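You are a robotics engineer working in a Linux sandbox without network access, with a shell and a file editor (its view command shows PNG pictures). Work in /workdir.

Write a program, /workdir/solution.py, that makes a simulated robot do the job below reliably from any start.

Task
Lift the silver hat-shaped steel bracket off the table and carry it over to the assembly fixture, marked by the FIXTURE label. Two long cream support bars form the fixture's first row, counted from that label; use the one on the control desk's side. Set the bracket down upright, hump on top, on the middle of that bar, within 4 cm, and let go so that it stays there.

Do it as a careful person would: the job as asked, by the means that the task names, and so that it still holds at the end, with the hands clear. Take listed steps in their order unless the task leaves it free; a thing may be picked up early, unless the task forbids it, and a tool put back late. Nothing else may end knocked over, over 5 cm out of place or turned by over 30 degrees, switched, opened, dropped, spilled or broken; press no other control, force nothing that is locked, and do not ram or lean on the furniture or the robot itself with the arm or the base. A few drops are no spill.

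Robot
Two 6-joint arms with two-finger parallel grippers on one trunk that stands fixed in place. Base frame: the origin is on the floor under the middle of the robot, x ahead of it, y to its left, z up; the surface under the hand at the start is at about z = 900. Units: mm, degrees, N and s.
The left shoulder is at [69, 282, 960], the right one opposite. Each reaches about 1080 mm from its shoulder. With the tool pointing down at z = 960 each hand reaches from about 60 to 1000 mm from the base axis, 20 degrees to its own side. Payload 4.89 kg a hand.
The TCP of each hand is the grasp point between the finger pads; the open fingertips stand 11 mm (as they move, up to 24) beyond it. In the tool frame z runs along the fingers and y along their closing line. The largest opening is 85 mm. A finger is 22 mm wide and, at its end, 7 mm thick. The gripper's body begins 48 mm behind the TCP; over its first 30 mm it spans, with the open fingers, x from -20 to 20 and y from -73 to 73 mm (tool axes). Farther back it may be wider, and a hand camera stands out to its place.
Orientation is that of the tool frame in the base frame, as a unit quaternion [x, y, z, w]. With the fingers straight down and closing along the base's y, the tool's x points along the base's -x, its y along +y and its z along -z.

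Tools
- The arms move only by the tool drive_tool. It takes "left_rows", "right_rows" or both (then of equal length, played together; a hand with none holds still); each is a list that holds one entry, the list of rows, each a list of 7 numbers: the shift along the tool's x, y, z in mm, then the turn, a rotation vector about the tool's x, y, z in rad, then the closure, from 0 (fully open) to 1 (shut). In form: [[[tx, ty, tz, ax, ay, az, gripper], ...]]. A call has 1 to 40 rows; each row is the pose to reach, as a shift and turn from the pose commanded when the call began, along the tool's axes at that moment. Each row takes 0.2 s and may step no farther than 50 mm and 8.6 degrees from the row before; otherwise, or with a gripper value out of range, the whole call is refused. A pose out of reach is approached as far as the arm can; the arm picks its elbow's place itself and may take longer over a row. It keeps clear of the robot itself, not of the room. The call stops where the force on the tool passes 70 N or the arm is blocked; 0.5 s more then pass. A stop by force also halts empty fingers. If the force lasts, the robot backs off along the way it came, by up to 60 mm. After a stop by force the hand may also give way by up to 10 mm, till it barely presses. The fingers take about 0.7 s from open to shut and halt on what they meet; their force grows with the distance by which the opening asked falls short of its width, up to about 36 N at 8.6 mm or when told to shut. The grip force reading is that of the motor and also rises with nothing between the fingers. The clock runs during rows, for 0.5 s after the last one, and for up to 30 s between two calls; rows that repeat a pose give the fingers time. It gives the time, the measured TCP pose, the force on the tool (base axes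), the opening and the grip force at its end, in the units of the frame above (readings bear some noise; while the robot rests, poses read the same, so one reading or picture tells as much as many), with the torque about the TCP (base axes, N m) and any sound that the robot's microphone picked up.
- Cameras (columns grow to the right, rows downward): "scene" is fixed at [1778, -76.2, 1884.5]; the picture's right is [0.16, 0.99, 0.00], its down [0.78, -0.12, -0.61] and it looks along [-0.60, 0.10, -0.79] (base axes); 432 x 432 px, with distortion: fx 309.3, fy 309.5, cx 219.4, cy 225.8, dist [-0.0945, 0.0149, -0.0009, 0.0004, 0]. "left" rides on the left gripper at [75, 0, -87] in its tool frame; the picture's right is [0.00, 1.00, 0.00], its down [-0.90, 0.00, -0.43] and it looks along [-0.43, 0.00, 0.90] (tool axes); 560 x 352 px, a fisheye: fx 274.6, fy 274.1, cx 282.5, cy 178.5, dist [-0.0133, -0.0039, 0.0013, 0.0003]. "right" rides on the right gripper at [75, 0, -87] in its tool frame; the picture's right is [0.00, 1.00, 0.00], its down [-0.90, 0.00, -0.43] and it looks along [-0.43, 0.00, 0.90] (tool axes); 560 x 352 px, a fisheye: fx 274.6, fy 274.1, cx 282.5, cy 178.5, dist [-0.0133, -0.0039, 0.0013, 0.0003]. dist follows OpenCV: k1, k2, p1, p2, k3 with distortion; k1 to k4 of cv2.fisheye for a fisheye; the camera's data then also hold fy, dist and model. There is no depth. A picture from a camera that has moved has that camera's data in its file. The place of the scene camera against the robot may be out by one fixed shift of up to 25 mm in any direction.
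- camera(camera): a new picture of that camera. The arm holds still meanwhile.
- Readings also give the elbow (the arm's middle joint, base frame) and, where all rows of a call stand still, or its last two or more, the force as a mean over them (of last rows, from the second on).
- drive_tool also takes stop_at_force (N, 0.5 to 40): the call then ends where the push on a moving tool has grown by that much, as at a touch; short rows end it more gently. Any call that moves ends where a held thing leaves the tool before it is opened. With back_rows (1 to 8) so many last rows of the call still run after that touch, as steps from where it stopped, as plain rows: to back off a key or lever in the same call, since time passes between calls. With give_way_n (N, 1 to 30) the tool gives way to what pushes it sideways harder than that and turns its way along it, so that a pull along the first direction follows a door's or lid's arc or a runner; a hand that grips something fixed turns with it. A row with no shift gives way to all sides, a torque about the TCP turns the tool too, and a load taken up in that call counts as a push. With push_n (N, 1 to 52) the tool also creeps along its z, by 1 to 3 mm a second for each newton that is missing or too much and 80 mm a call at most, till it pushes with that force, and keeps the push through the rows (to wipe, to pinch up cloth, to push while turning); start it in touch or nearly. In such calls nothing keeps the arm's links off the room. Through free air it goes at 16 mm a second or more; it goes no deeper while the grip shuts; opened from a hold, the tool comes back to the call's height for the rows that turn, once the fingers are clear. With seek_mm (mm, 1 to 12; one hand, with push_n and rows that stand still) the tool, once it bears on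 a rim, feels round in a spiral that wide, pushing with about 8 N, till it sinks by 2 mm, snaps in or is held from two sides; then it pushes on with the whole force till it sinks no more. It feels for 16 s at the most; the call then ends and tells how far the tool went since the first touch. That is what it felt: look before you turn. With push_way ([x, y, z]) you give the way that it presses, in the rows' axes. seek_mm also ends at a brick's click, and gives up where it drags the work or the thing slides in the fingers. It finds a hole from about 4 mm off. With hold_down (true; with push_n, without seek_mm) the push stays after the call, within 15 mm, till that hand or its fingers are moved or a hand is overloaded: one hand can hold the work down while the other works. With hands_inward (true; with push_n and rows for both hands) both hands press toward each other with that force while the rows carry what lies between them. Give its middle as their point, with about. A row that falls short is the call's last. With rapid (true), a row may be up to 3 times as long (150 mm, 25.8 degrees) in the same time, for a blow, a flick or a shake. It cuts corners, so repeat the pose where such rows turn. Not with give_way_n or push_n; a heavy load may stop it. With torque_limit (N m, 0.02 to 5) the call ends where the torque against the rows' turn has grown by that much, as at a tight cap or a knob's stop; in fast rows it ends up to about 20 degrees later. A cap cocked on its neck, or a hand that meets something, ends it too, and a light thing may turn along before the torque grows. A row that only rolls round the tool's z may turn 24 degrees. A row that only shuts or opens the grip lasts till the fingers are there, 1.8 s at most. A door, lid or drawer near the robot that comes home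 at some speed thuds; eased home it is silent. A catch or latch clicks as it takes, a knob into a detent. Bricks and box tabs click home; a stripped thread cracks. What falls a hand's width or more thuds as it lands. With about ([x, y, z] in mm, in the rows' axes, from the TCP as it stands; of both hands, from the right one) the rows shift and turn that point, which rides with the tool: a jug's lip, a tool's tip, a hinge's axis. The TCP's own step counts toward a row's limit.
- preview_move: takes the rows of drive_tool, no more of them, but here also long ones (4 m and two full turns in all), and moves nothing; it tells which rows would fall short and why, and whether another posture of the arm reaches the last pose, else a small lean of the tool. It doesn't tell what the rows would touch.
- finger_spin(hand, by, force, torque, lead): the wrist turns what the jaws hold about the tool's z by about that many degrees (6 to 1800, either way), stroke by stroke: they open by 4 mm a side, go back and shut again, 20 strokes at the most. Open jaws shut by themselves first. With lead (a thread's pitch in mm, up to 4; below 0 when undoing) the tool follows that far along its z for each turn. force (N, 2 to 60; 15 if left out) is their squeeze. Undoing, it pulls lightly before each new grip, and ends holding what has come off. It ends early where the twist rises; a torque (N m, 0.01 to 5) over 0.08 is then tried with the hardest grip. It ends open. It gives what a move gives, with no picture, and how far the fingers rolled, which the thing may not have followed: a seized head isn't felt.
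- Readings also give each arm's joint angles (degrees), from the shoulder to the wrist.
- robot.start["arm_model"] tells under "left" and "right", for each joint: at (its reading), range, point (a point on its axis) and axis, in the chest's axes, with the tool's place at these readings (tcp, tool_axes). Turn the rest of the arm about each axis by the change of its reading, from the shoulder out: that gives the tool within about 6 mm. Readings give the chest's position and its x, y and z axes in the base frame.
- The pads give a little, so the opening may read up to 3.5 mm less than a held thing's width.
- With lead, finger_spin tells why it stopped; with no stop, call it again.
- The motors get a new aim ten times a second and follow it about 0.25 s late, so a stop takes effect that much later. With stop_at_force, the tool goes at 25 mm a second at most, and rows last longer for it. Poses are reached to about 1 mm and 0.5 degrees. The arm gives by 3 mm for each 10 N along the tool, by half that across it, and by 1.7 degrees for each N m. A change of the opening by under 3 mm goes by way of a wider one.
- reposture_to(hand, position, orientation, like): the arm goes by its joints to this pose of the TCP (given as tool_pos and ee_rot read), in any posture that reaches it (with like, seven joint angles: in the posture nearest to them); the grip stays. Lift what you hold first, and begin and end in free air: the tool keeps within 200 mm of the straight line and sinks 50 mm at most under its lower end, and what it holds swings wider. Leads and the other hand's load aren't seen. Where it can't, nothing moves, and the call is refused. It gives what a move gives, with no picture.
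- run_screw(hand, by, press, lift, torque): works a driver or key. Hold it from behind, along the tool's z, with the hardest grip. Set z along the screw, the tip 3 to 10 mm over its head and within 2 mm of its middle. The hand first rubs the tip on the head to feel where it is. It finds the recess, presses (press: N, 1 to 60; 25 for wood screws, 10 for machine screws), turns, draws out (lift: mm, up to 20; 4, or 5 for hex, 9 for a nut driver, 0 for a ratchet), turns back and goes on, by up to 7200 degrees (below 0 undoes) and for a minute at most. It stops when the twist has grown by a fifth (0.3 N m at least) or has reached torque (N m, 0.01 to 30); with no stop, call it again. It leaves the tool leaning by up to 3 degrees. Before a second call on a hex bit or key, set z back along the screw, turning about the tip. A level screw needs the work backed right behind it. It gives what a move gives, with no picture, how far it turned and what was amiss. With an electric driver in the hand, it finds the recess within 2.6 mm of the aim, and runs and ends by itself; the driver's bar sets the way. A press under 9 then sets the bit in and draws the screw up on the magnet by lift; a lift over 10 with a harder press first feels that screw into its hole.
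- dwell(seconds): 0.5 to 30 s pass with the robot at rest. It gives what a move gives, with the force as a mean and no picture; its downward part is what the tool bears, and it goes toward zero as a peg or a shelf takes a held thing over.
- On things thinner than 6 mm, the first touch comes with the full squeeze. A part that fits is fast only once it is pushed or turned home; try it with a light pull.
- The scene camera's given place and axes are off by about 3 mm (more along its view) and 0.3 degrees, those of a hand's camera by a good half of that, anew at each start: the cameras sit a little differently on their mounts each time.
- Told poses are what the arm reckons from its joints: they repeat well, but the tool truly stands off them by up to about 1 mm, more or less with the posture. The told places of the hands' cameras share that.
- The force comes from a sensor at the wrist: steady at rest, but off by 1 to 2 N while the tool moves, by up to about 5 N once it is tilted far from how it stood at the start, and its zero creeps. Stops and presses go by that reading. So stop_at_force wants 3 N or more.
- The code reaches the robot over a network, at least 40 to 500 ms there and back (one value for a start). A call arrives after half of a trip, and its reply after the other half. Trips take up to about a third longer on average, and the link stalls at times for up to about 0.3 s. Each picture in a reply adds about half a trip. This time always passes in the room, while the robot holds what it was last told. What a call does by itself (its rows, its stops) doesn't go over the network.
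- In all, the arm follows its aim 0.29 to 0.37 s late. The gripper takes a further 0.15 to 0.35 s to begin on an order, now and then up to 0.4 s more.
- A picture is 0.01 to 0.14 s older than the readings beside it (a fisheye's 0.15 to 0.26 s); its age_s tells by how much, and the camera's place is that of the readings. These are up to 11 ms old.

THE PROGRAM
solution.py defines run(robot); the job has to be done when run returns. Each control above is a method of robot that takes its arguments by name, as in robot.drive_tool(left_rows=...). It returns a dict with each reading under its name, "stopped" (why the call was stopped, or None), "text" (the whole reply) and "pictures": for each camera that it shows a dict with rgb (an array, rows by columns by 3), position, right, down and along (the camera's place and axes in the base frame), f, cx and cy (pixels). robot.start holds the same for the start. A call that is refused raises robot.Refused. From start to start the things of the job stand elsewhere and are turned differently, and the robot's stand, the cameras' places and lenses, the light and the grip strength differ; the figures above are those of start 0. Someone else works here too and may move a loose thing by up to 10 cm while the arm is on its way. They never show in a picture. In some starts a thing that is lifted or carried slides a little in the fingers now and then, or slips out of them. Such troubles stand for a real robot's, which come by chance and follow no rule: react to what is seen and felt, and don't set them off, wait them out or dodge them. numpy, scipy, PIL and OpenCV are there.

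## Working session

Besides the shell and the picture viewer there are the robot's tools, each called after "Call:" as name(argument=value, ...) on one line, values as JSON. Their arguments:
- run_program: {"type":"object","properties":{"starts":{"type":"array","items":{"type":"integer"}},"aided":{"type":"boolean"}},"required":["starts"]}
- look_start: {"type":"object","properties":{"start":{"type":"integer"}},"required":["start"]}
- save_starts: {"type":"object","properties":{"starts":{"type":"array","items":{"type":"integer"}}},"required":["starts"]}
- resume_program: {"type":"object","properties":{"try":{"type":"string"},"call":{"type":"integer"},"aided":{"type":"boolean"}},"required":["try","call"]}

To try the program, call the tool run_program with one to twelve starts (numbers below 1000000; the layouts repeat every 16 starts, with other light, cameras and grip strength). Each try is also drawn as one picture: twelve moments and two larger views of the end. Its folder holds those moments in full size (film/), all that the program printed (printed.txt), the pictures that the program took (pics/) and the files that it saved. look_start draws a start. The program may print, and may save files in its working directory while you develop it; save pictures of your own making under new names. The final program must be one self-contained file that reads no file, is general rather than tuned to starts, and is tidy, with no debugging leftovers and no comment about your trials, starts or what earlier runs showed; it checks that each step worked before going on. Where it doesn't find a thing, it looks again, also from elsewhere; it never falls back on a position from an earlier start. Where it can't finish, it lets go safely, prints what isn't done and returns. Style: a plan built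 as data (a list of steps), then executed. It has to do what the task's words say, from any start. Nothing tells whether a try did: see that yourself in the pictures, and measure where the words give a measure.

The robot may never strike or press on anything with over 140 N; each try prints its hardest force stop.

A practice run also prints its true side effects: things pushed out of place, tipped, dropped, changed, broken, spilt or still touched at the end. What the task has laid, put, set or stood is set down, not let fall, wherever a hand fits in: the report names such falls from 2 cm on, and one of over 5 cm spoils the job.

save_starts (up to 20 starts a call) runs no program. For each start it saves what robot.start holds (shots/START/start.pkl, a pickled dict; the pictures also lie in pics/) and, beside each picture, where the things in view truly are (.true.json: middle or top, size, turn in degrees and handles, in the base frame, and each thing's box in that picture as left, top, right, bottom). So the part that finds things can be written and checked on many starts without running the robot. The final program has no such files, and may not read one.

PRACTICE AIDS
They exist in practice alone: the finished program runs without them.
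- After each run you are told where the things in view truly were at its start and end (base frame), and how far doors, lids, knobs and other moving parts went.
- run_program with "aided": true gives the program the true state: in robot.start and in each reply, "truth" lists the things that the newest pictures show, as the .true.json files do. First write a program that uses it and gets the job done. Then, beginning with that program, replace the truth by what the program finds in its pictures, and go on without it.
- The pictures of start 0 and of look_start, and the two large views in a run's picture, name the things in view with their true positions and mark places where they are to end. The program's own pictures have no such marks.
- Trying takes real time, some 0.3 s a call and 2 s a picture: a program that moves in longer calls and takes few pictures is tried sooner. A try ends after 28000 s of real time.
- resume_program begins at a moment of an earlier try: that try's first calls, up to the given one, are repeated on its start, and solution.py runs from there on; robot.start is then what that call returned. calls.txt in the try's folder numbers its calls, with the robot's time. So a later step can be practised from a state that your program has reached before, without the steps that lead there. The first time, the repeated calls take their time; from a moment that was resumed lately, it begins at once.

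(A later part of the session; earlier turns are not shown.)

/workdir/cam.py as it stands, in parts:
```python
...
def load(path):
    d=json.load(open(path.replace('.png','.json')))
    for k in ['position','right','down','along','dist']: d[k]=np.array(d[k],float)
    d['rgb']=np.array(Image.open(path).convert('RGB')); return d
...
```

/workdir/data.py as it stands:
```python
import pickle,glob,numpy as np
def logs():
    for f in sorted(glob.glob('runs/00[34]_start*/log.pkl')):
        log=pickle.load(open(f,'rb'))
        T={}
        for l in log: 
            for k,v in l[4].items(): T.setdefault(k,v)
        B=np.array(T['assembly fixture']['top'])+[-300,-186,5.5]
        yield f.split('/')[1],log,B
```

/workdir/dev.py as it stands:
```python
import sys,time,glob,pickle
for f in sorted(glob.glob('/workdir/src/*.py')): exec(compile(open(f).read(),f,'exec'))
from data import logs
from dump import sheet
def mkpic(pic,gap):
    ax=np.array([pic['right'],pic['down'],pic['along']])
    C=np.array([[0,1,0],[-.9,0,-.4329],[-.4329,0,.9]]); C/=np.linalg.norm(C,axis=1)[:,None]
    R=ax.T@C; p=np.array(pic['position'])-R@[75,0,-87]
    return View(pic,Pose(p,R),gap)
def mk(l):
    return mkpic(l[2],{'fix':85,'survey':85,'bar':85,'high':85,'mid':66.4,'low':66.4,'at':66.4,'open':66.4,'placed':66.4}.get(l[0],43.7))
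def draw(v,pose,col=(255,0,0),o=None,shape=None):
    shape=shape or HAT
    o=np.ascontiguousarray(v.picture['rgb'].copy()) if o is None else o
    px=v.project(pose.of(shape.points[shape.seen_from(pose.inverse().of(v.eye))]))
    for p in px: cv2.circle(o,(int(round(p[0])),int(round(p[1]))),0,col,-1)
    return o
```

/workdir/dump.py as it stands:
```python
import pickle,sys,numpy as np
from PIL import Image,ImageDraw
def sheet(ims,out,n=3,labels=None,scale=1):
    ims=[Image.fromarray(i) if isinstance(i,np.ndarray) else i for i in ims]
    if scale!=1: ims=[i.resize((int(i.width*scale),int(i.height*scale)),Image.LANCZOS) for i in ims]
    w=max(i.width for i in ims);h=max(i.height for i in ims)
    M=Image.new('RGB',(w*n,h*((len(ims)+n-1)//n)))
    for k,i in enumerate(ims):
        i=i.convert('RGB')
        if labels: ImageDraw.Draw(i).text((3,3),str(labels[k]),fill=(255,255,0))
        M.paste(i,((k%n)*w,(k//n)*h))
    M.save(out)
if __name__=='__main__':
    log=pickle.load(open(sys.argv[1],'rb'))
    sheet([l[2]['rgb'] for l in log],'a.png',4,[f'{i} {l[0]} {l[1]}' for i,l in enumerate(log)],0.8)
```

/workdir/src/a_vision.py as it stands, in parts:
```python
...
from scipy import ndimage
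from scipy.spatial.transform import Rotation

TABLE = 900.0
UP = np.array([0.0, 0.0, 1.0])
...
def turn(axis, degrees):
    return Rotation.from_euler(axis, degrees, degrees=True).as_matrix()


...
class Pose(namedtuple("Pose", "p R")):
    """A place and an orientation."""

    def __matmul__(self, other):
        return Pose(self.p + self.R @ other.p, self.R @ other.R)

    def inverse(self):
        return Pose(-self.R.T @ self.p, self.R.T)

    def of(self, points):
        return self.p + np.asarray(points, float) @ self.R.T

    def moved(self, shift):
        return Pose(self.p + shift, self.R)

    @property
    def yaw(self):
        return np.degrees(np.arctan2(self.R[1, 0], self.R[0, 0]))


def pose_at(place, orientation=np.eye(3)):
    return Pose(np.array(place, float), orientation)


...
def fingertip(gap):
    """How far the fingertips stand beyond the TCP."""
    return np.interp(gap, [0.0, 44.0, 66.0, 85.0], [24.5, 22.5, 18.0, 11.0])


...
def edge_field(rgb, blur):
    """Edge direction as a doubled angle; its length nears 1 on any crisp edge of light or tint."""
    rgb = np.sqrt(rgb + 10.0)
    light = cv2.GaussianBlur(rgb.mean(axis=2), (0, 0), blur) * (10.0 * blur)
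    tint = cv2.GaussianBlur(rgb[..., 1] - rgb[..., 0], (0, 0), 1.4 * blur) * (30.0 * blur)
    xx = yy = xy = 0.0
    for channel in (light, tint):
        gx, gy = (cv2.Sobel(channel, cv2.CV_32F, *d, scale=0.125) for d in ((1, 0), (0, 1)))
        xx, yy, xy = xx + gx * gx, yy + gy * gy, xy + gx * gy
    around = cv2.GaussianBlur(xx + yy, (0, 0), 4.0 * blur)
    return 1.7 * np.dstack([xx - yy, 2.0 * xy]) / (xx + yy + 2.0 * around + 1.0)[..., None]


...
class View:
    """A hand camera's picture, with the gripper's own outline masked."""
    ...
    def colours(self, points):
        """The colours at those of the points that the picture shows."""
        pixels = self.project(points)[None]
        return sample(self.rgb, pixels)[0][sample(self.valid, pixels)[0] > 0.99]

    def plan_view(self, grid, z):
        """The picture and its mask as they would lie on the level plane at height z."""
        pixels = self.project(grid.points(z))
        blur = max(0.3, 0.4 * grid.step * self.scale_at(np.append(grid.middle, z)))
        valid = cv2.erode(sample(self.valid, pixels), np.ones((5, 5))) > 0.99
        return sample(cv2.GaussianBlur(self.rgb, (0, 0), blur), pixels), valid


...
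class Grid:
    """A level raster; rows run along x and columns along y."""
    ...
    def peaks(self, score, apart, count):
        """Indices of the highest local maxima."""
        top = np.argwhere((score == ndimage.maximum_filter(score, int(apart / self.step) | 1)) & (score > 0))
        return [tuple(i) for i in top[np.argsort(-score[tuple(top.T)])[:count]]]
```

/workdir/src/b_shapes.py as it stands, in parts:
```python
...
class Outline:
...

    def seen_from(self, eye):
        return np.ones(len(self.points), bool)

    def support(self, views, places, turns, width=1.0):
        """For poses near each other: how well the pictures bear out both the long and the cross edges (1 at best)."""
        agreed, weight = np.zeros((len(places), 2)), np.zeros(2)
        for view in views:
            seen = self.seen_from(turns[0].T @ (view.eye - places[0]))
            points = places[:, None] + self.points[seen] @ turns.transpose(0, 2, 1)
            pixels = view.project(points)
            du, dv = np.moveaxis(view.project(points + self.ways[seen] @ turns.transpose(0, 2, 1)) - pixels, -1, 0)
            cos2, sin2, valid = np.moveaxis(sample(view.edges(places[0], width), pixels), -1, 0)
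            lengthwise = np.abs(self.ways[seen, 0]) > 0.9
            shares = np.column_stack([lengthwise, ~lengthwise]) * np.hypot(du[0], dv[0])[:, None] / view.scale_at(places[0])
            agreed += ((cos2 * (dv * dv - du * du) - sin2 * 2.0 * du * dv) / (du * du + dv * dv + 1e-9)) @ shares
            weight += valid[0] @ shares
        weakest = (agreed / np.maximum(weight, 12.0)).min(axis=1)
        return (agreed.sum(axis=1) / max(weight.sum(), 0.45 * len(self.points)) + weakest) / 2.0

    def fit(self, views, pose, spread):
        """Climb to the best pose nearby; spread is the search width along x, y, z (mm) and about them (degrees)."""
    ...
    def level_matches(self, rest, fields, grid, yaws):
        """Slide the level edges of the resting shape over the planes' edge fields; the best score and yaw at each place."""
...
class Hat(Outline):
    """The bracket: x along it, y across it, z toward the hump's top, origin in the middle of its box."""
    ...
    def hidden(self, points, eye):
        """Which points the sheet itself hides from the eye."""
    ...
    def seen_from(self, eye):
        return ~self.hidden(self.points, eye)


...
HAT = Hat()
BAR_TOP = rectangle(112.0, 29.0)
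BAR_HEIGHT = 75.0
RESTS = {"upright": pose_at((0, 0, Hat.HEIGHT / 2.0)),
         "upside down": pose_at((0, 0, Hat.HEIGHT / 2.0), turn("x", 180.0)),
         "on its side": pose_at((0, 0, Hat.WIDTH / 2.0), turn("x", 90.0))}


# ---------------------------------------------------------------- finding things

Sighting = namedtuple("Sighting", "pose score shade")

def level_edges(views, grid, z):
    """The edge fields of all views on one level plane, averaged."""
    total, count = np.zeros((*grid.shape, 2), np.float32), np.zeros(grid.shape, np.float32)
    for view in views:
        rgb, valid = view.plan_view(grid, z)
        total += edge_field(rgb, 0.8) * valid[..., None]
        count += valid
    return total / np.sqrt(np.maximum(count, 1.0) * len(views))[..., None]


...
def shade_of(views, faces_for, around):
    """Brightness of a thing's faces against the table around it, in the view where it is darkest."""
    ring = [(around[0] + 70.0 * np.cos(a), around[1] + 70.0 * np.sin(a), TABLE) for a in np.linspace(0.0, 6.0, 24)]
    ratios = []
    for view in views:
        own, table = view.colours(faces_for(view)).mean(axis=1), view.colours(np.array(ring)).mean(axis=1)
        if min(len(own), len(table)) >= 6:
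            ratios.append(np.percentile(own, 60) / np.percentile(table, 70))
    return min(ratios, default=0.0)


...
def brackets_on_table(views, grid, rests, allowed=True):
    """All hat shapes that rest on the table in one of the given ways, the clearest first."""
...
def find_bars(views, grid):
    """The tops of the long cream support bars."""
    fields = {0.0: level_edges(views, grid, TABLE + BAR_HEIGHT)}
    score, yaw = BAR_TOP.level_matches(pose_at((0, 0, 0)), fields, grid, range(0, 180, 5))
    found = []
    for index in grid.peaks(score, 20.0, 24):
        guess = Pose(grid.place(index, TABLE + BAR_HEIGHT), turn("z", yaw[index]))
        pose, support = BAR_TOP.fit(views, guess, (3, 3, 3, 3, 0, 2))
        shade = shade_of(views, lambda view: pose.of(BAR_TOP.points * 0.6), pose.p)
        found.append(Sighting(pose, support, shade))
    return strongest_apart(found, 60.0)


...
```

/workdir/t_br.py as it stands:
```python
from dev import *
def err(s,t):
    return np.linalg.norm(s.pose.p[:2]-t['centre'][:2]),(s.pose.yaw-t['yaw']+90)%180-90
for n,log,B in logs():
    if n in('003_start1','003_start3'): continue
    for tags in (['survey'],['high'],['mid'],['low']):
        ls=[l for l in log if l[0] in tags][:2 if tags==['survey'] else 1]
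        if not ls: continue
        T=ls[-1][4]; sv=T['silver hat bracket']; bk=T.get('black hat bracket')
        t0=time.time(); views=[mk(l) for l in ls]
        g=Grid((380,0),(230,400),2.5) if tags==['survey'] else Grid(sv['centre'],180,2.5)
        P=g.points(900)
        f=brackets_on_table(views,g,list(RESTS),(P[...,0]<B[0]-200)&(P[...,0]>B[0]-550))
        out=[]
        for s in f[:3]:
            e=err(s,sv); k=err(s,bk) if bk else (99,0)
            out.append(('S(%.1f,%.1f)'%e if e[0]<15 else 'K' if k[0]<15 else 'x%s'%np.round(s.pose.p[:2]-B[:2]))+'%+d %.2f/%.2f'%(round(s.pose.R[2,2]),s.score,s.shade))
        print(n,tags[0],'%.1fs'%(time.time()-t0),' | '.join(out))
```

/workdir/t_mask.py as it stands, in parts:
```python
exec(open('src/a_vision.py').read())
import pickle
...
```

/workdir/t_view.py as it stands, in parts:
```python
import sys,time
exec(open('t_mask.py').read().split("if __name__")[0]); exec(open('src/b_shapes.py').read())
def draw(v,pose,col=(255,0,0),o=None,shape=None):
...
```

View /workdir/a.png

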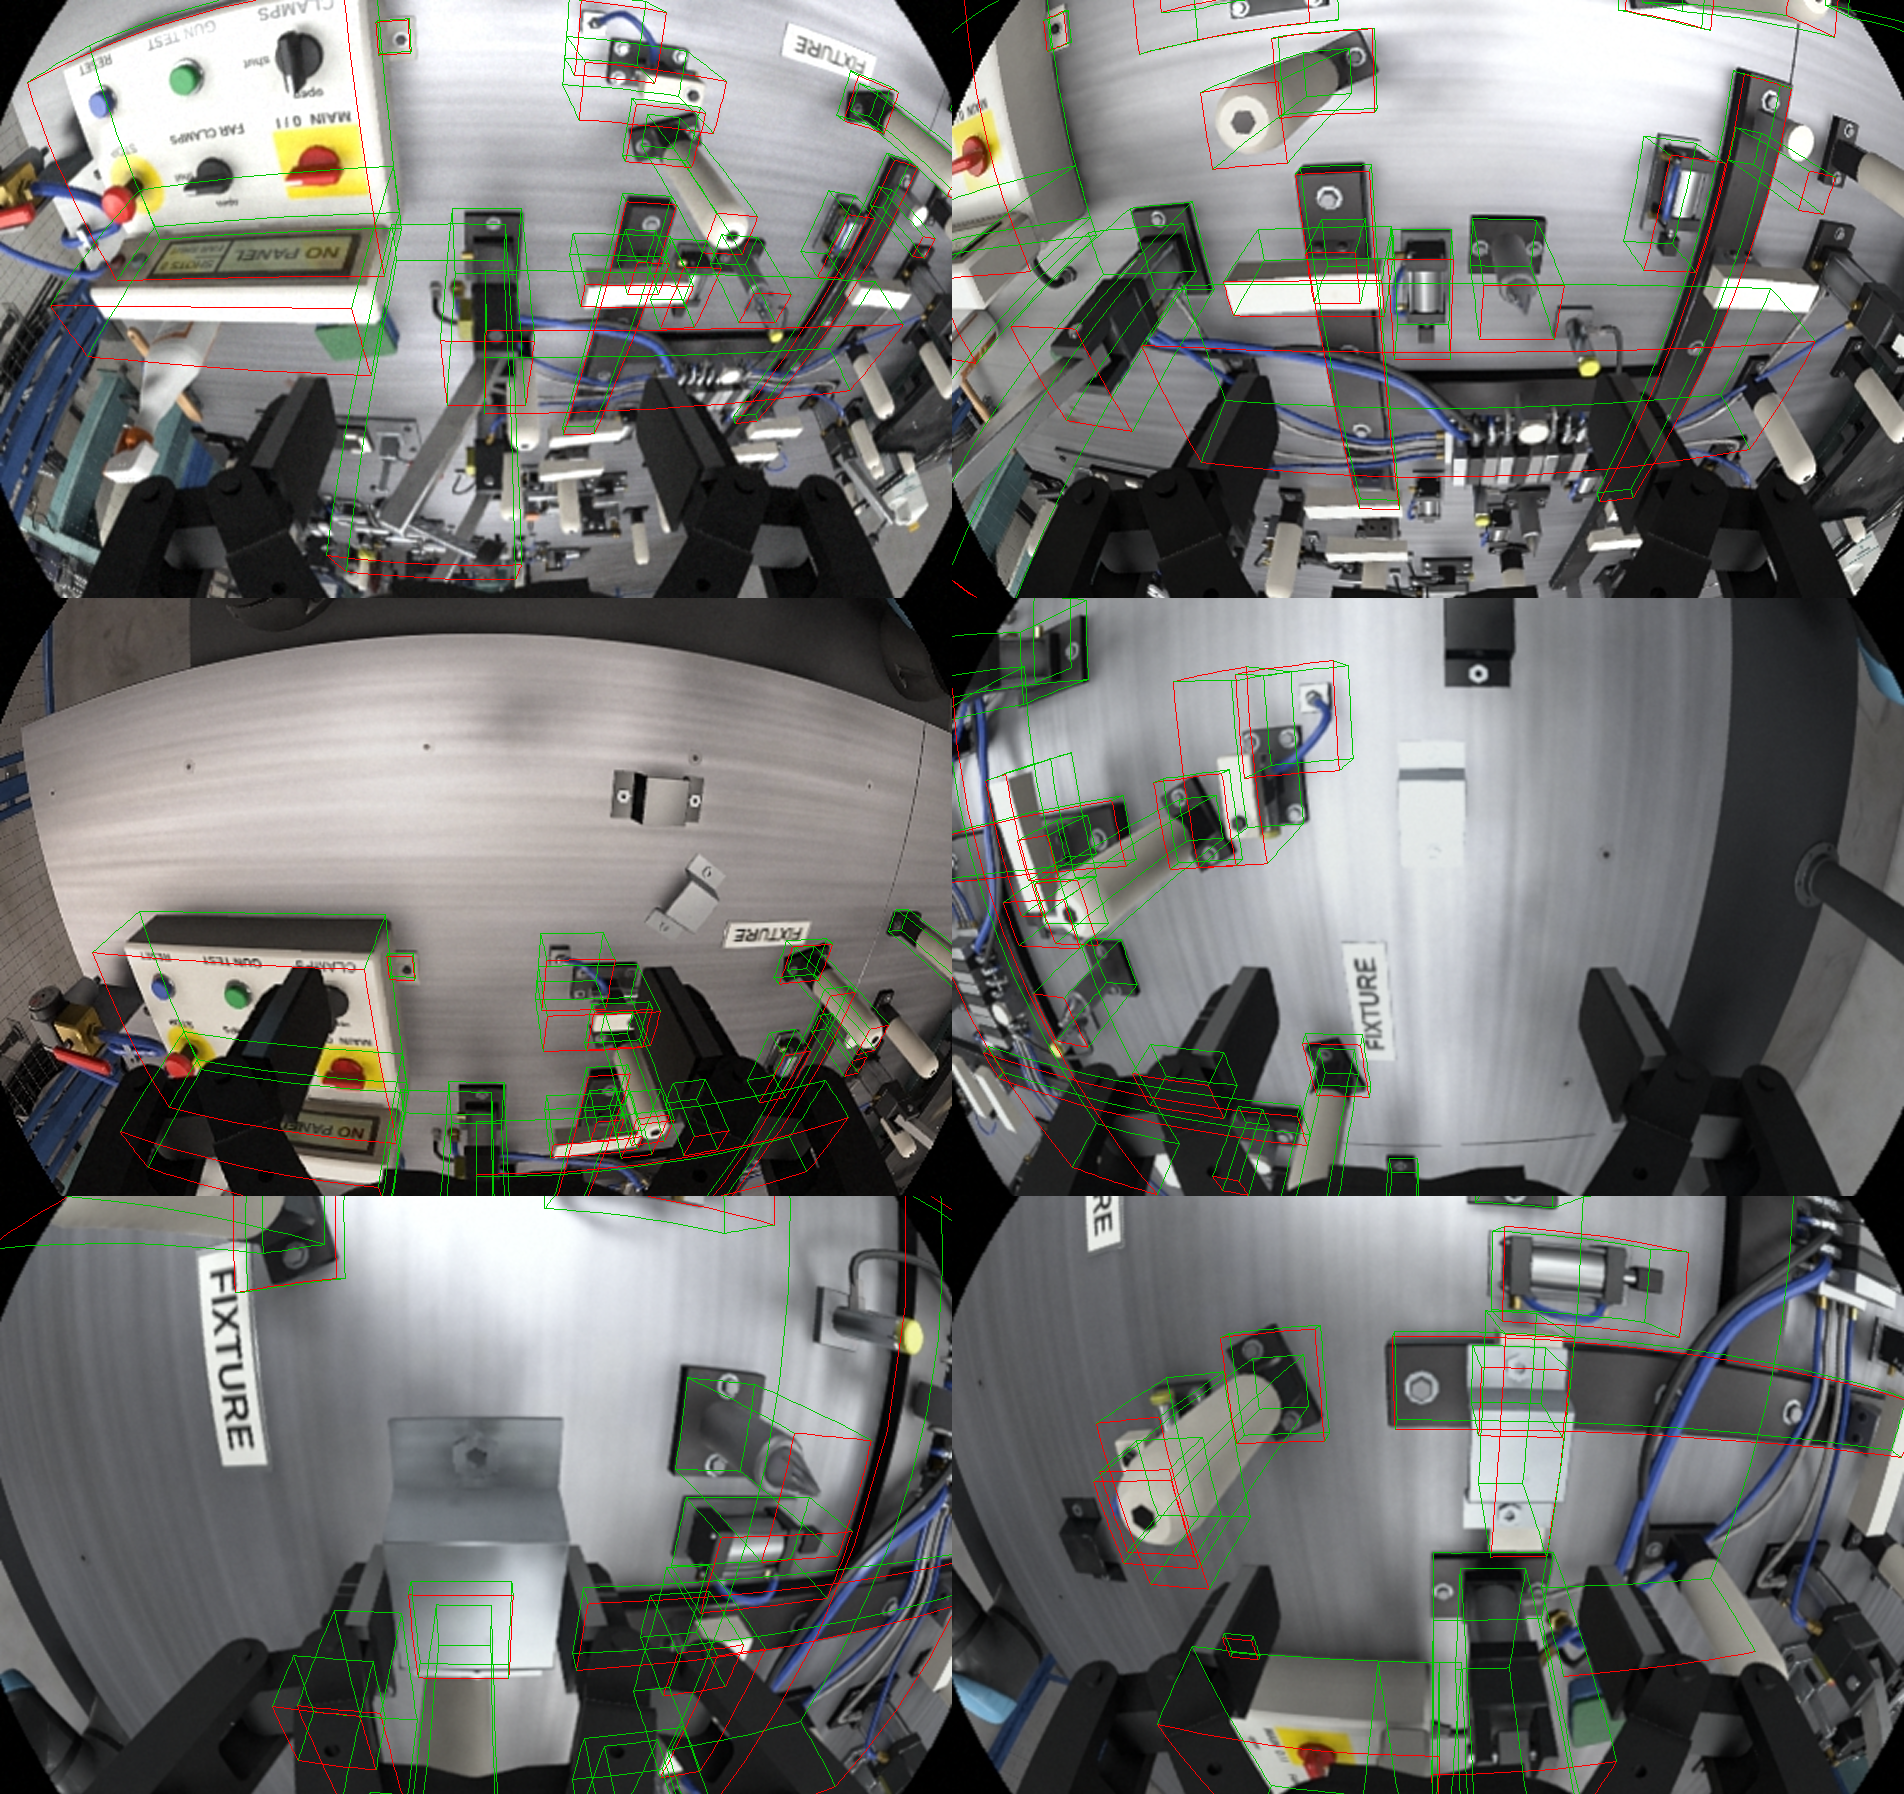

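```bash
cd /workdir && python - <<'E'
s=open('src/b_shapes.py').read()
i=s.index('# ---------------------------------------------------------------- finding things')
open('src/b_shapes.py','w').write(s[:i].rstrip()+'\n')
s=open('src/a_vision.py').read()
s=s.replace('''    around = cv2.GaussianBlur(xx + yy, (0, 0), 4.0 * blur)
    return 1.7 * np.dstack([xx - yy, 2.0 * xy]) / (xx + yy + 2.0 * around + 1.0)[..., None]''','''    around = cv2.GaussianBlur(xx + yy, (0, 0), 4.0 * blur)
    field = 1.9 * np.dstack([xx - yy, 2.0 * xy]) / (xx + yy + 2.0 * around + 1.0)[..., None]
    return field - cv2.GaussianBlur(field, (0, 0), 10.0 * blur)''')
s=s.replace('''"""Edge direction as a doubled angle; its length nears 1 on any crisp edge of light or tint."""''','''"""Edge direction as a doubled angle: near 1 long on any crisp edge of light or tint, near 0 on shading and grain."""''')
s=s.replace('''def pose_at(''','''def heading(orientation):
    """The tool's turn about the vertical, within the range that the wrist covers."""
    return (np.degrees(np.arctan2(-orientation[0, 1], orientation[1, 1])) + 215.0) % 360.0 - 215.0


def blend(start, goal, shares):
    """Orientations on the way from start to goal, turning the way that keeps the wrist in its range."""
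    twist = heading(goal) - heading(start)
    tilt = Rotation.from_matrix(turn("z", -twist) @ goal @ start.T).as_rotvec()
    return turn("z", twist * shares) @ Rotation.from_rotvec(np.outer(shares, tilt)).as_matrix() @ start


def swing(a, b):
    """The angle between two orientations."""
    return np.degrees(Rotation.from_matrix(a.T @ b).magnitude())


def pose_at(''')
s=s.replace('''    @property
    def yaw''','''    def back(self, distance):
        """Drawn back along its own z."""
        return self.moved(-distance * self.R[:, 2])

    @property
    def yaw''')
open('src/a_vision.py','w').write(s)
E
cat > src/c_find.py <<'E'


# ---------------------------------------------------------------- finding things

Sighting = namedtuple("Sighting", "pose score shade")


def level_edges(views, grid, z):
    """The edge fields of all views on one level plane, averaged."""
    total, count = np.zeros((*grid.shape, 2), np.float32), np.zeros(grid.shape, np.float32)
    for view in views:
        rgb, valid = view.plan_view(grid, z)
        total += edge_field(rgb, 0.8) * valid[..., None]
        count += valid
    return total / np.sqrt(np.maximum(count, 1.0) * len(views))[..., None]


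def strongest_apart(sightings, overlap):
    """The clearest sightings first, without those that overlap a clearer one."""
    kept = []
    for sighting in sorted(sightings, key=lambda s: -s.score):
        if not any(overlap(sighting.pose, other.pose) for other in kept):
            kept.append(sighting)
    return kept


def shade_of(views, faces_in, place):
    """Brightness of a thing's faces against the table around it, in the view where it is darkest."""
    ring = np.array([(place[0] + 70.0 * np.cos(a), place[1] + 70.0 * np.sin(a), TABLE) for a in np.linspace(0.0, 6.0, 24)])
    ratios = []
    for view in views:
        own, table = view.colours(faces_in(view)).mean(axis=1), view.colours(ring).mean(axis=1)
        if min(len(own), len(table)) >= 6:
            ratios.append(np.percentile(own, 60) / np.percentile(table, 70))
    return min(ratios, default=0.0)


def sight_bracket(views, guess, spread):
    pose, score = HAT.fit(views, guess, spread)
    faces_in = lambda view: pose.of(HAT.faces[~HAT.hidden(HAT.faces, pose.inverse().of(view.eye))])
    return Sighting(pose, score, shade_of(views, faces_in, pose.p))


def resting_brackets(views, grid, rests, level=TABLE, allowed=True):
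    """Hat shapes that rest on a level in one of the given ways."""
    fields = {height: level_edges(views, grid, level + height) for height in (1.0, Hat.HEIGHT - 1.0, Hat.WIDTH)}
    found = []
    for name in rests:
        score, yaw = HAT.level_matches(RESTS[name], fields, grid, range(0, 360 if name == "on its side" else 180, 5))
        for index in grid.peaks(score * allowed, 16.0, 12):
            guess = Pose(grid.place(index, level), turn("z", yaw[index])) @ RESTS[name]
            found.append(sight_bracket(views, guess, LEVEL_SPREAD if level == TABLE else FREE_SPREAD))
    return found


def find_bars(views, grid):
    """The tops of the long cream support bars."""
    fields = {0.0: level_edges(views, grid, TABLE + BAR_HEIGHT)}
    score, yaw = BAR_TOP.level_matches(pose_at((0, 0, 0)), fields, grid, range(0, 180, 5))
    found = []
    for index in grid.peaks(score, 20.0, 24):
        guess = Pose(grid.place(index, TABLE + BAR_HEIGHT), turn("z", yaw[index]))
        pose, support = BAR_TOP.fit(views, guess, (3, 3, 1, 3, 0, 2))
        found.append(Sighting(pose, support, shade_of(views, lambda view: pose.of(BAR_TOP.points * 0.6), pose.p)))
    bright = [bar for bar in found if bar.score > 0.45 and bar.shade > 0.8]
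    return [bar.pose for bar in strongest_apart(bright, lambda a, b: np.linalg.norm(a.p - b.p) < 60.0)]


def find_label(views, grid):
    """Where the word FIXTURE lies on the table, or None."""
    word = np.full((160, 560), 255, np.uint8)
    cv2.putText(word, "FIXTURE", (20, 125), cv2.FONT_HERSHEY_SIMPLEX, 4.2, 0, 16)
    left, top, width, height = cv2.boundingRect(255 - word)
    word = cv2.resize(word[top:top + height, left:left + width], (round(104 / grid.step), round(19 / grid.step)),
                      interpolation=cv2.INTER_AREA)
    word = cv2.GaussianBlur(np.pad(word[::-1, ::-1], 3, constant_values=255).astype(np.float32), (0, 0), 0.7)
    best, place = 0.6, None
    for view in views:
        rgb, valid = view.plan_view(grid, TABLE)
        match = cv2.matchTemplate(rgb.mean(axis=2), word, cv2.TM_CCOEFF_NORMED)
        match *= cv2.matchTemplate(valid.astype(np.float32), np.ones_like(word) / word.size, cv2.TM_CCORR) > 0.9
        index = np.unravel_index(np.argmax(match), match.shape)
        if match[index] > best:
            best, place = match[index], grid.place(np.add(index, np.array(word.shape) // 2), TABLE)
    return place


def find_desk(views, grid):
    """Where the control desk's red-on-yellow switches are, or None."""
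    score, window = np.zeros(grid.shape, np.float32), (round(60 / grid.step),) * 2
    for view in views:
        rgb, valid = view.plan_view(grid, TABLE + 80.0)
        r, g, b = np.moveaxis(rgb, -1, 0)
        red, yellow = valid & (r > 1.6 * g + 15) & (r > 1.6 * b + 15), valid & (np.minimum(r, g) > 1.3 * b + 15)
        score = np.maximum(score, np.minimum(*(cv2.blur(mask.astype(np.float32), window) for mask in (red, yellow))))
    index = np.unravel_index(np.argmax(score), score.shape)
    return grid.place(index, TABLE) if score[index] > 0.05 else None


def find_station(views):
    """The station, from its label, its first row of bars and its desk; None unless all of them show."""
    label = find_label(views, Grid((500, 100), (280, 450), 1.5))
    desk = find_desk(views, Grid((650, 0), (300, 700), 4.0))
    bars = find_bars(views, Grid((850, 100), (350, 520)))
    if label is None or desk is None or len(bars) < 2:
        return None
    first_row = sorted(bars, key=lambda bar: np.linalg.norm(bar.p - label))[:2]
    target, other = sorted(first_row, key=lambda bar: np.linalg.norm(bar.p - desk))
    along = other.p - target.p
    station = Station(target.p, np.degrees(np.arctan2(-along[0], along[1])))
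    ahead, aside, _ = station.frame.inverse().of(label)
    row_faces_label = -330.0 < ahead < -200.0 and abs(aside - np.linalg.norm(along) / 2.0) < 40.0
    return station if row_faces_label else None
E
python - <<'E'
s=open('/workdir/src/b_shapes.py').read()
s=s.replace('''    def seen_from(self, eye):
        return ~self.hidden(self.points, eye)
''','''    def seen_from(self, eye):
        return ~self.hidden(self.points, eye)

    def overlap(self, a, b):
        """Whether two brackets at these poses would claim the same space."""
        inside = np.abs((a.inverse() @ b).of(self.faces)) < (self.LENGTH / 2.0, self.WIDTH / 2.0, self.WIDTH / 2.0)
        return inside.all(axis=1).any()

    def height(self, orientation):
        """How far the origin lies above the lowest corner."""
        return 1.5 - (self.corners @ orientation.T)[:, 2].min()
''')
s=s.replace("0.45 * len(self.points)","0.55 * len(self.points)")
s+='''LEVEL_SPREAD = (2.5, 2.5, 1.0, 0.0, 0.0, 2.5)
FREE_SPREAD = (2.5, 2.5, 2.5, 3.0, 3.0, 3.0)
'''
open('/workdir/src/b_shapes.py','w').write(s)
E
cat > src/d_room.py <<'E'


# ---------------------------------------------------------------- room to move

# What stands around the bar, measured from its middle: x away from the label, y toward the row's other bar.
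#             x from, to    y from, to   height
FURNITURE = {
    "desk":        (-285, -40, -560, -240, 79),
    "desk knobs":  (-262, -110, -560, -262, 112),
    "display":     (-95, -20, -560, -240, 190),
    "desk foot":   (-240, -210, -242, -215, 6),
    "sensor":      (-222, -192, -54, 14, 83),
    "sensor foot": (-240, -190, -48, 26, 45),
    "sensor lead": (-262, -210, -82, -25, 45),
    "post 1":      (-158, -124, -2, 32, 164),
    "post 1 foot": (-170, -112, -20, 50, 14),
    "post 2":      (-240, -206, 241, 275, 164),
    "post 2 foot": (-250, -196, 222, 294, 14),
    "post 3":      (-300, -250, 420, 470, 164),
    "rail":        (-68, 400, -12, 44, 16),
    "bar":         (-15, 15, -57, 57, 80),
    "cylinder":    (-12, 80, 60, 105, 48),
    "locator":     (-22, 22, 122, 174, 97),
    "far side":    (-170, 400, 255, 600, 110),
    "clamp":       (-45, 45, -185, -115, 175),
    "clamp arm":   (-25, 25, -260, -135, 335),
    "hoses":       (55, 400, -200, 450, 70),
}
TABLE_EDGE = -550.0
LANES = (((-290, 130), (-110, 110)), ((-300, -160), (-120, -110)))


def hand_balls(gap, load=None):
    """The hand, and the bracket at its pose in the tool frame, as balls: x, y, z, radius."""
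    tip, inner = fingertip(gap), gap / 2.0
    half = [(7, inner + 4, tip - 4, 4), (-7, inner + 4, tip - 4, 4), (4, inner + 6, tip - 18, 8), (-4, inner + 6, tip - 18, 8),
            (0, inner + 9, tip - 36, 13), (0, inner + 13, -36, 17), (0, inner + 11, -62, 21), (0, 15, -72, 24)]
    balls = half + [(x, -y, z, r) for x, y, z, r in half]
    balls += [(0, 0, -115, 45), (0, 0, -175, 45), (0, 0, -240, 60), (45, 0, -110, 25), (78, 0, -97, 25)]
    if load is not None:
        balls += [(*point, 1.0) for point in load.of(np.vstack([HAT.corners, HAT.faces[::3]]))]
    return np.array(balls, float)


class Station:
    """The fixture's frame, and where the hand can go among the things that stand there."""

    def __init__(self, bar_place, yaw):
        self.frame = pose_at((*bar_place[:2], TABLE), turn("z", yaw))
        self.boxes = dict(FURNITURE)

    def keep_off(self, name, points):
        local = self.frame.inverse().of(points)
        low, high = local.min(axis=0), local.max(axis=0)
        self.boxes[name] = (low[0], high[0], low[1], high[1], high[2])

    def offsets(self, points, ignore=None):
        """For each point and box: the level distance to the box, and the height over its top."""
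        boxes = np.array([box for name, box in self.boxes.items() if name != ignore], float)
        local = self.frame.inverse().of(points)[..., None, :]
        outside = np.maximum(np.maximum(boxes[:, 0:4:2] - local[..., :2], local[..., :2] - boxes[:, 1:4:2]), 0.0)
        return np.linalg.norm(outside, axis=-1), local[..., 2] - boxes[:, 4]

    def clearance(self, tool, balls, ignore=None):
        beside, above = self.offsets(tool.of(balls[:, :3]), ignore)
        return (np.where(beside > 0.0, np.hypot(beside, np.maximum(above, 0.0)), above) - balls[:, 3:]).min()

    def rise(self, tool, balls, margin):
        """How much higher the tool must be to keep the margin to the table and to everything on it."""
        centres, reach = tool.of(balls[:, :3]), balls[:, 3] + margin
        beside, above = self.offsets(centres)
        short = np.sqrt(np.maximum(reach[:, None] ** 2 - beside ** 2, 0.0)) - above
        return max(short[beside < reach[:, None]].max(initial=0.0), (TABLE + reach - centres[:, 2]).max())

    def room(self, points):
        """The level distance from each point to the nearest thing or to the table's edge."""
        return np.minimum(self.offsets(points)[0].min(axis=-1), self.frame.inverse().of(points)[..., 0] - TABLE_EDGE)

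    def open_spot(self):
        """The middle of the widest open patch of table in front of the label."""
        points = self.frame.of(Grid((-400, 150), (60, 90), 10.0).points(0.0).reshape(-1, 3))
        return points[np.argmax(self.room(points))]

    def route(self, start, goal, balls, margin, vias=(), low=False):
        """Legs from start to goal: straight up, across over all that is in the way, and straight down."""
        corners = np.array([start.p[:2], *(self.frame.of((*via, 0.0))[:2] for via in vias), goal.p[:2]])
        marks = np.cumsum([0.0, *(np.linalg.norm(np.diff(corners, axis=0), axis=1) + 1e-6)])
        span = max(marks[-1], 3.0 * abs(heading(goal.R) - heading(start.R)), 3.0 * swing(start.R, goal.R))
        shares = np.linspace(0.0, 1.0, int(span / 10.0) + 2)
        heights = start.p[2] + shares * (goal.p[2] - start.p[2])
        if low:
            heights[1:-1] = heights.min()
        places = np.column_stack([*(np.interp(shares * marks[-1], marks, c) for c in corners.T), heights])
        turns = blend(start.R, goal.R, shares)
        needed = heights + [self.rise(Pose(*pose), balls, margin) for pose in zip(places, turns)]
        places[:, 2] = (needed - span * np.abs(shares[:, None] - shares)).max(axis=1)
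        across = [Pose(*pose) for pose in zip(places, turns)]
        return [across[:1], across, [goal]]

    def carrying_route(self, start, goal, balls, margin):
        """The route that keeps a load lowest and longest over open table."""
        def cost(legs):
            places = np.array([pose.p for pose in legs[1]])
            weights = 1.0 + (places[1:, 2] - TABLE) / 60.0 + 5.0 * (self.room(places[1:]) < 45.0)
            return weights @ np.linalg.norm(np.diff(places, axis=0), axis=1)

        choices = [()] + [vias for lane in LANES for vias in (lane, lane[:1], lane[1:], lane[::-1])]
        return min((self.route(start, goal, balls, margin, vias, low=True) for vias in choices), key=cost)
E
cat > src/e_arm.py <<'E'


# ---------------------------------------------------------------- arms

class Setback(Exception):
    """A step's check failed."""


class Arm:
    """One arm: moves along legs (lists of poses) and keeps its latest readings."""

    def __init__(self, robot, side):
        self.robot, self.side = robot, side
        self.closure = 0.0
        self.note(robot.start)

    def note(self, reply):
        self.pose = pose_at(reply[self.side + "_tool_pos"], Rotation.from_quat(reply[self.side + "_ee_rot"]).as_matrix())
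        self.gap = reply[self.side + "_finger_gap"]
        return reply["stopped"] if "stopped" in reply else None

    def rows(self, legs, stride=46.0):
        """Evenly spaced rows along each leg."""
        rows, here = [], self.pose
        for leg in legs:
            poses = [here, *leg]
            strides = [max(np.linalg.norm(b.p - a.p) / stride, swing(a.R, b.R) / 8.0) + 1e-6 for a, b in zip(poses, leg)]
            marks = np.cumsum([0.0, *strides])
            if marks[-1] < 0.05 and (rows or leg is not legs[-1]):
                continue
            at = np.linspace(0.0, marks[-1], int(np.ceil(marks[-1])) + 1)[1:]
            places = np.column_stack([np.interp(at, marks, c) for c in np.transpose([pose.p for pose in poses])])
            turns = Slerp(marks, Rotation.from_matrix([pose.R for pose in poses]))(at)
            rows += [Pose(*pose) for pose in zip(places, turns.as_matrix())]
            here = leg[-1]
        return rows

    def encode(self, rows):
        steps = [self.pose.inverse() @ row for row in rows]
        return {self.side + "_rows": [[[*map(float, step.p), *map(float, Rotation.from_matrix(step.R).as_rotvec()), self.closure]
                                       for step in steps]]}

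    def reaches(self, legs):
        rows = self.rows(legs)
        return "would fall short" not in self.robot.preview_move(**self.encode(rows[::-len(rows) // 40][::-1]))["text"]

    def move(self, legs, stride=46.0):
        rows = self.rows(legs, stride)
        for first in range(0, len(rows), 40):
            self.arrived(self.robot.drive_tool(**self.encode(rows[first:first + 40])), rows[first:first + 40][-1])

    def arrived(self, reply, goal):
        stopped = self.note(reply)
        if stopped or np.linalg.norm(self.pose.p - goal.p) > 6.0:
            raise Setback(stopped or f"the {self.side} hand fell short of its goal")

    def feel(self, goal, force):
        """Go slowly toward the goal; whether the hand met something on the way."""
        rows = self.rows([[goal]], max(4.0, np.linalg.norm(goal.p - self.pose.p) / 38.0))
        stopped = self.note(self.robot.drive_tool(**self.encode(rows), stop_at_force=force))
        if stopped and "force" not in stopped:
            raise Setback(stopped)
        return bool(stopped)

    def want_gap(self, gap):
        """Set the opening that the next move goes to."""
        self.closure = float(np.clip(1.0 - gap / OPEN, 0.0, 1.0))

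    def set_gap(self, gap):
        self.want_gap(gap)
        self.note(self.robot.drive_tool(**self.encode([self.pose] * 3)))

    def wait(self, seconds):
        self.note(self.robot.dwell(seconds=seconds))

    def look(self):
        return View(self.robot.camera(camera=self.side)["pictures"][self.side], self.pose, self.gap)


def move_together(robot, goals):
    """Take each arm straight to its goal, all at once."""
    rows = {arm: arm.rows([[goal]]) for arm, goal in goals.items()}
    count = max(map(len, rows.values()))
    call = {}
    for arm, own in rows.items():
        call.update(arm.encode(own + own[-1:] * (count - len(own))))
    reply = robot.drive_tool(**call)
    for arm in goals:
        arm.note(reply)
    for arm, goal in goals.items():
        arm.arrived(reply, goal)
E
sed -i 's/^from scipy.spatial.transform import Rotation$/from scipy.spatial.transform import Rotation, Slerp/; s/^TABLE = 900.0$/TABLE = 900.0\nOPEN = 85.0/' src/a_vision.py
cat > t_st.py <<'E'
from dev import *
for n,log,B in logs():
    views=[mk(l) for l in log[:4]]; t0=time.time()
    st=find_station(views); t1=time.time()
    bv=[mk(l) for l in log if l[0]=='bar']
    p,s=BAR_TOP.fit(bv,st.frame@pose_at((0,0,75),turn('z',90)),(2.5,2.5,1.5,3,0,1))
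    print(n,'%.1f'%(t1-t0),np.round(st.frame.p-B,1),round(st.frame.yaw,1),np.round(find_desk(views,Grid((650,0),(300,700),4.))-B),'close',np.round(p.p-B,1),round(s,2),np.round(np.degrees(p.R[:,2]),1),round(p.yaw,1))
E
python t_st.py; python - <<'E'
s=open('/workdir/t_br.py').read()
s=s.replace("f=brackets_on_table(views,g,list(RESTS),(P[...,0]<B[0]-200)&(P[...,0]>B[0]-550))","f=strongest_apart(resting_brackets(views,g,list(RESTS),allowed=Station(B,0).room(P)>15),HAT.overlap)").replace("['survey'],['high'],['mid'],['low']","['survey'],['high']")
open('/workdir/t_br.py','w').write(s)
E
python t_br.py; grep -h -i "short\|preview" -r runs/002_start0/printed.txt | cut -c1-500 | head -8
```

```text
003_start0 1.3 [ -3.2  -1.2 -75.5] -0.0 [-144. -298.  -76.] close [-1.1 -1.   1.7] 0.93 [-0.   2.9 57.2] 91.2
003_start1 1.3 [ -0.4   3.5 -75.5] 0.2 [-140. -302.  -76.] close [-1.8 -0.6  3.1] 0.93 [-0.1  3.5 57.2] 90.9
003_start3 1.4 [  1.5   1.5 -75.5] 0.3 [-150. -296.  -76.] close [ 2.1  2.5 -2.3] 0.7 [-0.   3.3 57.2] 91.6
004_start1 1.4 [ -0.4   3.5 -75.5] 0.2 [-140. -302.  -76.] close [-1.6 -0.3  2.8] 0.94 [-0.1  3.1 57.2] 91.2
004_start2 1.4 [  1.3   1.9 -75.5] 0.5 [-158. -290.  -76.] close [ 1.8  0.2 -2.3] 0.81 [-0.   1.7 57.3] 91.7
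004_start3 1.4 [  1.5   1.5 -75.5] 0.3 [-150. -296.  -76.] close [-0.6  1.8  1.4] 0.84 [ 0.1  5.7 57. ] 89.8
004_start4 1.3 [ -3.2   0.1 -75.5] 0.3 [-142. -304.  -76.] close [-3.5 -0.1  3.2] 0.97 [-0.   3.7 57.2] 91.1
004_start5 1.3 [  2.4   0.1 -75.5] 0.4 [-150. -296.  -76.] close [0.3 0.1 2.3] 0.86 [ 0.   4.6 57.1] 90.3
004_start6 1.3 [ -2.7  -1.6 -75.5] -0.6 [-150. -298.  -76.] close [-1.4 -1.   4.5] 0.93 [-0.   3.5 57.2] 90.6
004_start7 1.3 [ -1.4   2.8 -75.5] 0.4 [-150. -300.  -76.] close [-1.8  1.4 -0. ] 0.95 [ 0.   3.1 57.2] 90.6
004_start9 1.4 [ -3.9  -0.4 -75.5] -0.3 [-154. -300.  -76.] close [-3.2  0.9 -0.3] 0.88 [-0.1 -2.5 57.2] 94.3
003_start0 survey 2.6s K+1 0.69/0.30 | S(2.5,0.1)+1 0.56/1.02 | x[-511.  146.]+0 0.21/1.02
003_start0 high 1.2s S(1.9,-0.3)+1 0.73/1.06 | x[-448.  361.]+1 0.22/1.05 | x[-341.  366.]+1 0.22/0.94
004_start1 survey 2.8s K+1 0.64/0.31 | S(2.2,1.2)+1 0.30/1.01 | x[-528.  349.]+1 0.22/0.96
004_start1 high 1.2s S(0.9,0.5)+1 0.58/1.04 | x[-525.  266.]+1 0.17/0.90 | x[-527.  129.]+1 0.15/0.91
004_start2 survey 2.8s K+1 0.58/0.25 | S(2.1,-0.1)+1 0.42/1.02 | x[-528.  348.]+1 0.24/0.92
004_start2 high 1.2s K+1 0.74/0.16 | S(2.2,-0.1)+1 0.57/1.03 | x[-263.  177.]+0 0.25/1.04
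004_start3 survey 2.7s S(1.0,-0.1)+1 0.71/1.09 | K+1 0.66/0.25 | x[-503.  202.]+0 0.30/0.91
004_start3 high 1.2s S(1.4,-0.0)+1 0.76/1.11 | x[-440.  133.]+0 0.23/1.03 | x[-289.  128.]+0 0.15/0.91
004_start4 survey 2.8s K+1 0.59/0.56 | S(2.4,-0.5)+1 0.51/0.92 | x[-499. -300.]+0 0.30/0.92
004_start4 high 1.2s S(2.4,-0.2)+1 0.54/1.00 | x[-528.  133.]-1 0.13/0.94 | x[-369.  148.]+0 0.11/0.91
004_start5 survey 2.6s K+1 0.60/0.52 | S(0.8,0.5)+1 0.59/0.91 | x[-527.  419.]-1 0.28/0.95
004_start5 high 1.2s S(2.9,0.2)+1 0.75/1.20 | K+1 0.64/0.19 | x[-525.  177.]+1 0.19/1.08
004_start6 survey 2.8s S(2.9,-0.0)+1 0.64/1.13 | K+1 0.58/0.22 | x[-494.   -7.]+0 0.29/0.85
004_start6 high 1.3s S(1.8,-0.5)+1 0.75/1.17 | x[-493.   14.]+0 0.30/0.90 | x[-283.  217.]+0 0.15/1.02
004_start7 survey 2.8s S(2.1,0.6)+1 0.52/1.05 | K+1 0.43/0.59 | x[-494. -292.]+0 0.31/0.85
004_start7 high 1.2s K+1 0.74/0.21 | S(2.5,-0.1)+1 0.63/1.10 | x[-268.  134.]+0 0.21/0.90
004_start9 survey 2.8s S(4.7,-0.2)+1 0.61/0.92 | K+1 0.60/0.33 | x[-528.  412.]-1 0.36/0.96
004_start9 high 1.2s S(4.3,-0.2)+1 0.85/1.12 | x[-532.  131.]+1 0.16/1.11 | x[-532. -148.]+1 0.15/1.01
right hand would fall short: row 1, 2 (row 1: joint 3 at its end (1 is at the shoulder); short by 22.0 mm and 1.0 degrees; no clear posture reaches the last pose from here; it does with the tool turned by [21.0, -21.0, 0.0] degrees about the base axes)
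{'stopped': None, 'text': 'right hand would fall short: row 1, 2, 3, 4 (row 1: joint 3 at its end (1 is at the shoulder); short by 38.0 mm and 0.0 degrees; no clear posture reaches the last pose from here)', 'right hand would fall short': 'row 1, 2, 3, 4 (row 1: joint 3 at its end (1 is at the shoulder); short by 38.0 mm and 0.0 degrees; no clear posture reaches the last pose from here)', 'truth': [{'name': 'silver hat bracket', 'centre': [306.0, 245.0, 911.0], 'size': [90.0, 44.0, 22.0], 'yaw':
```

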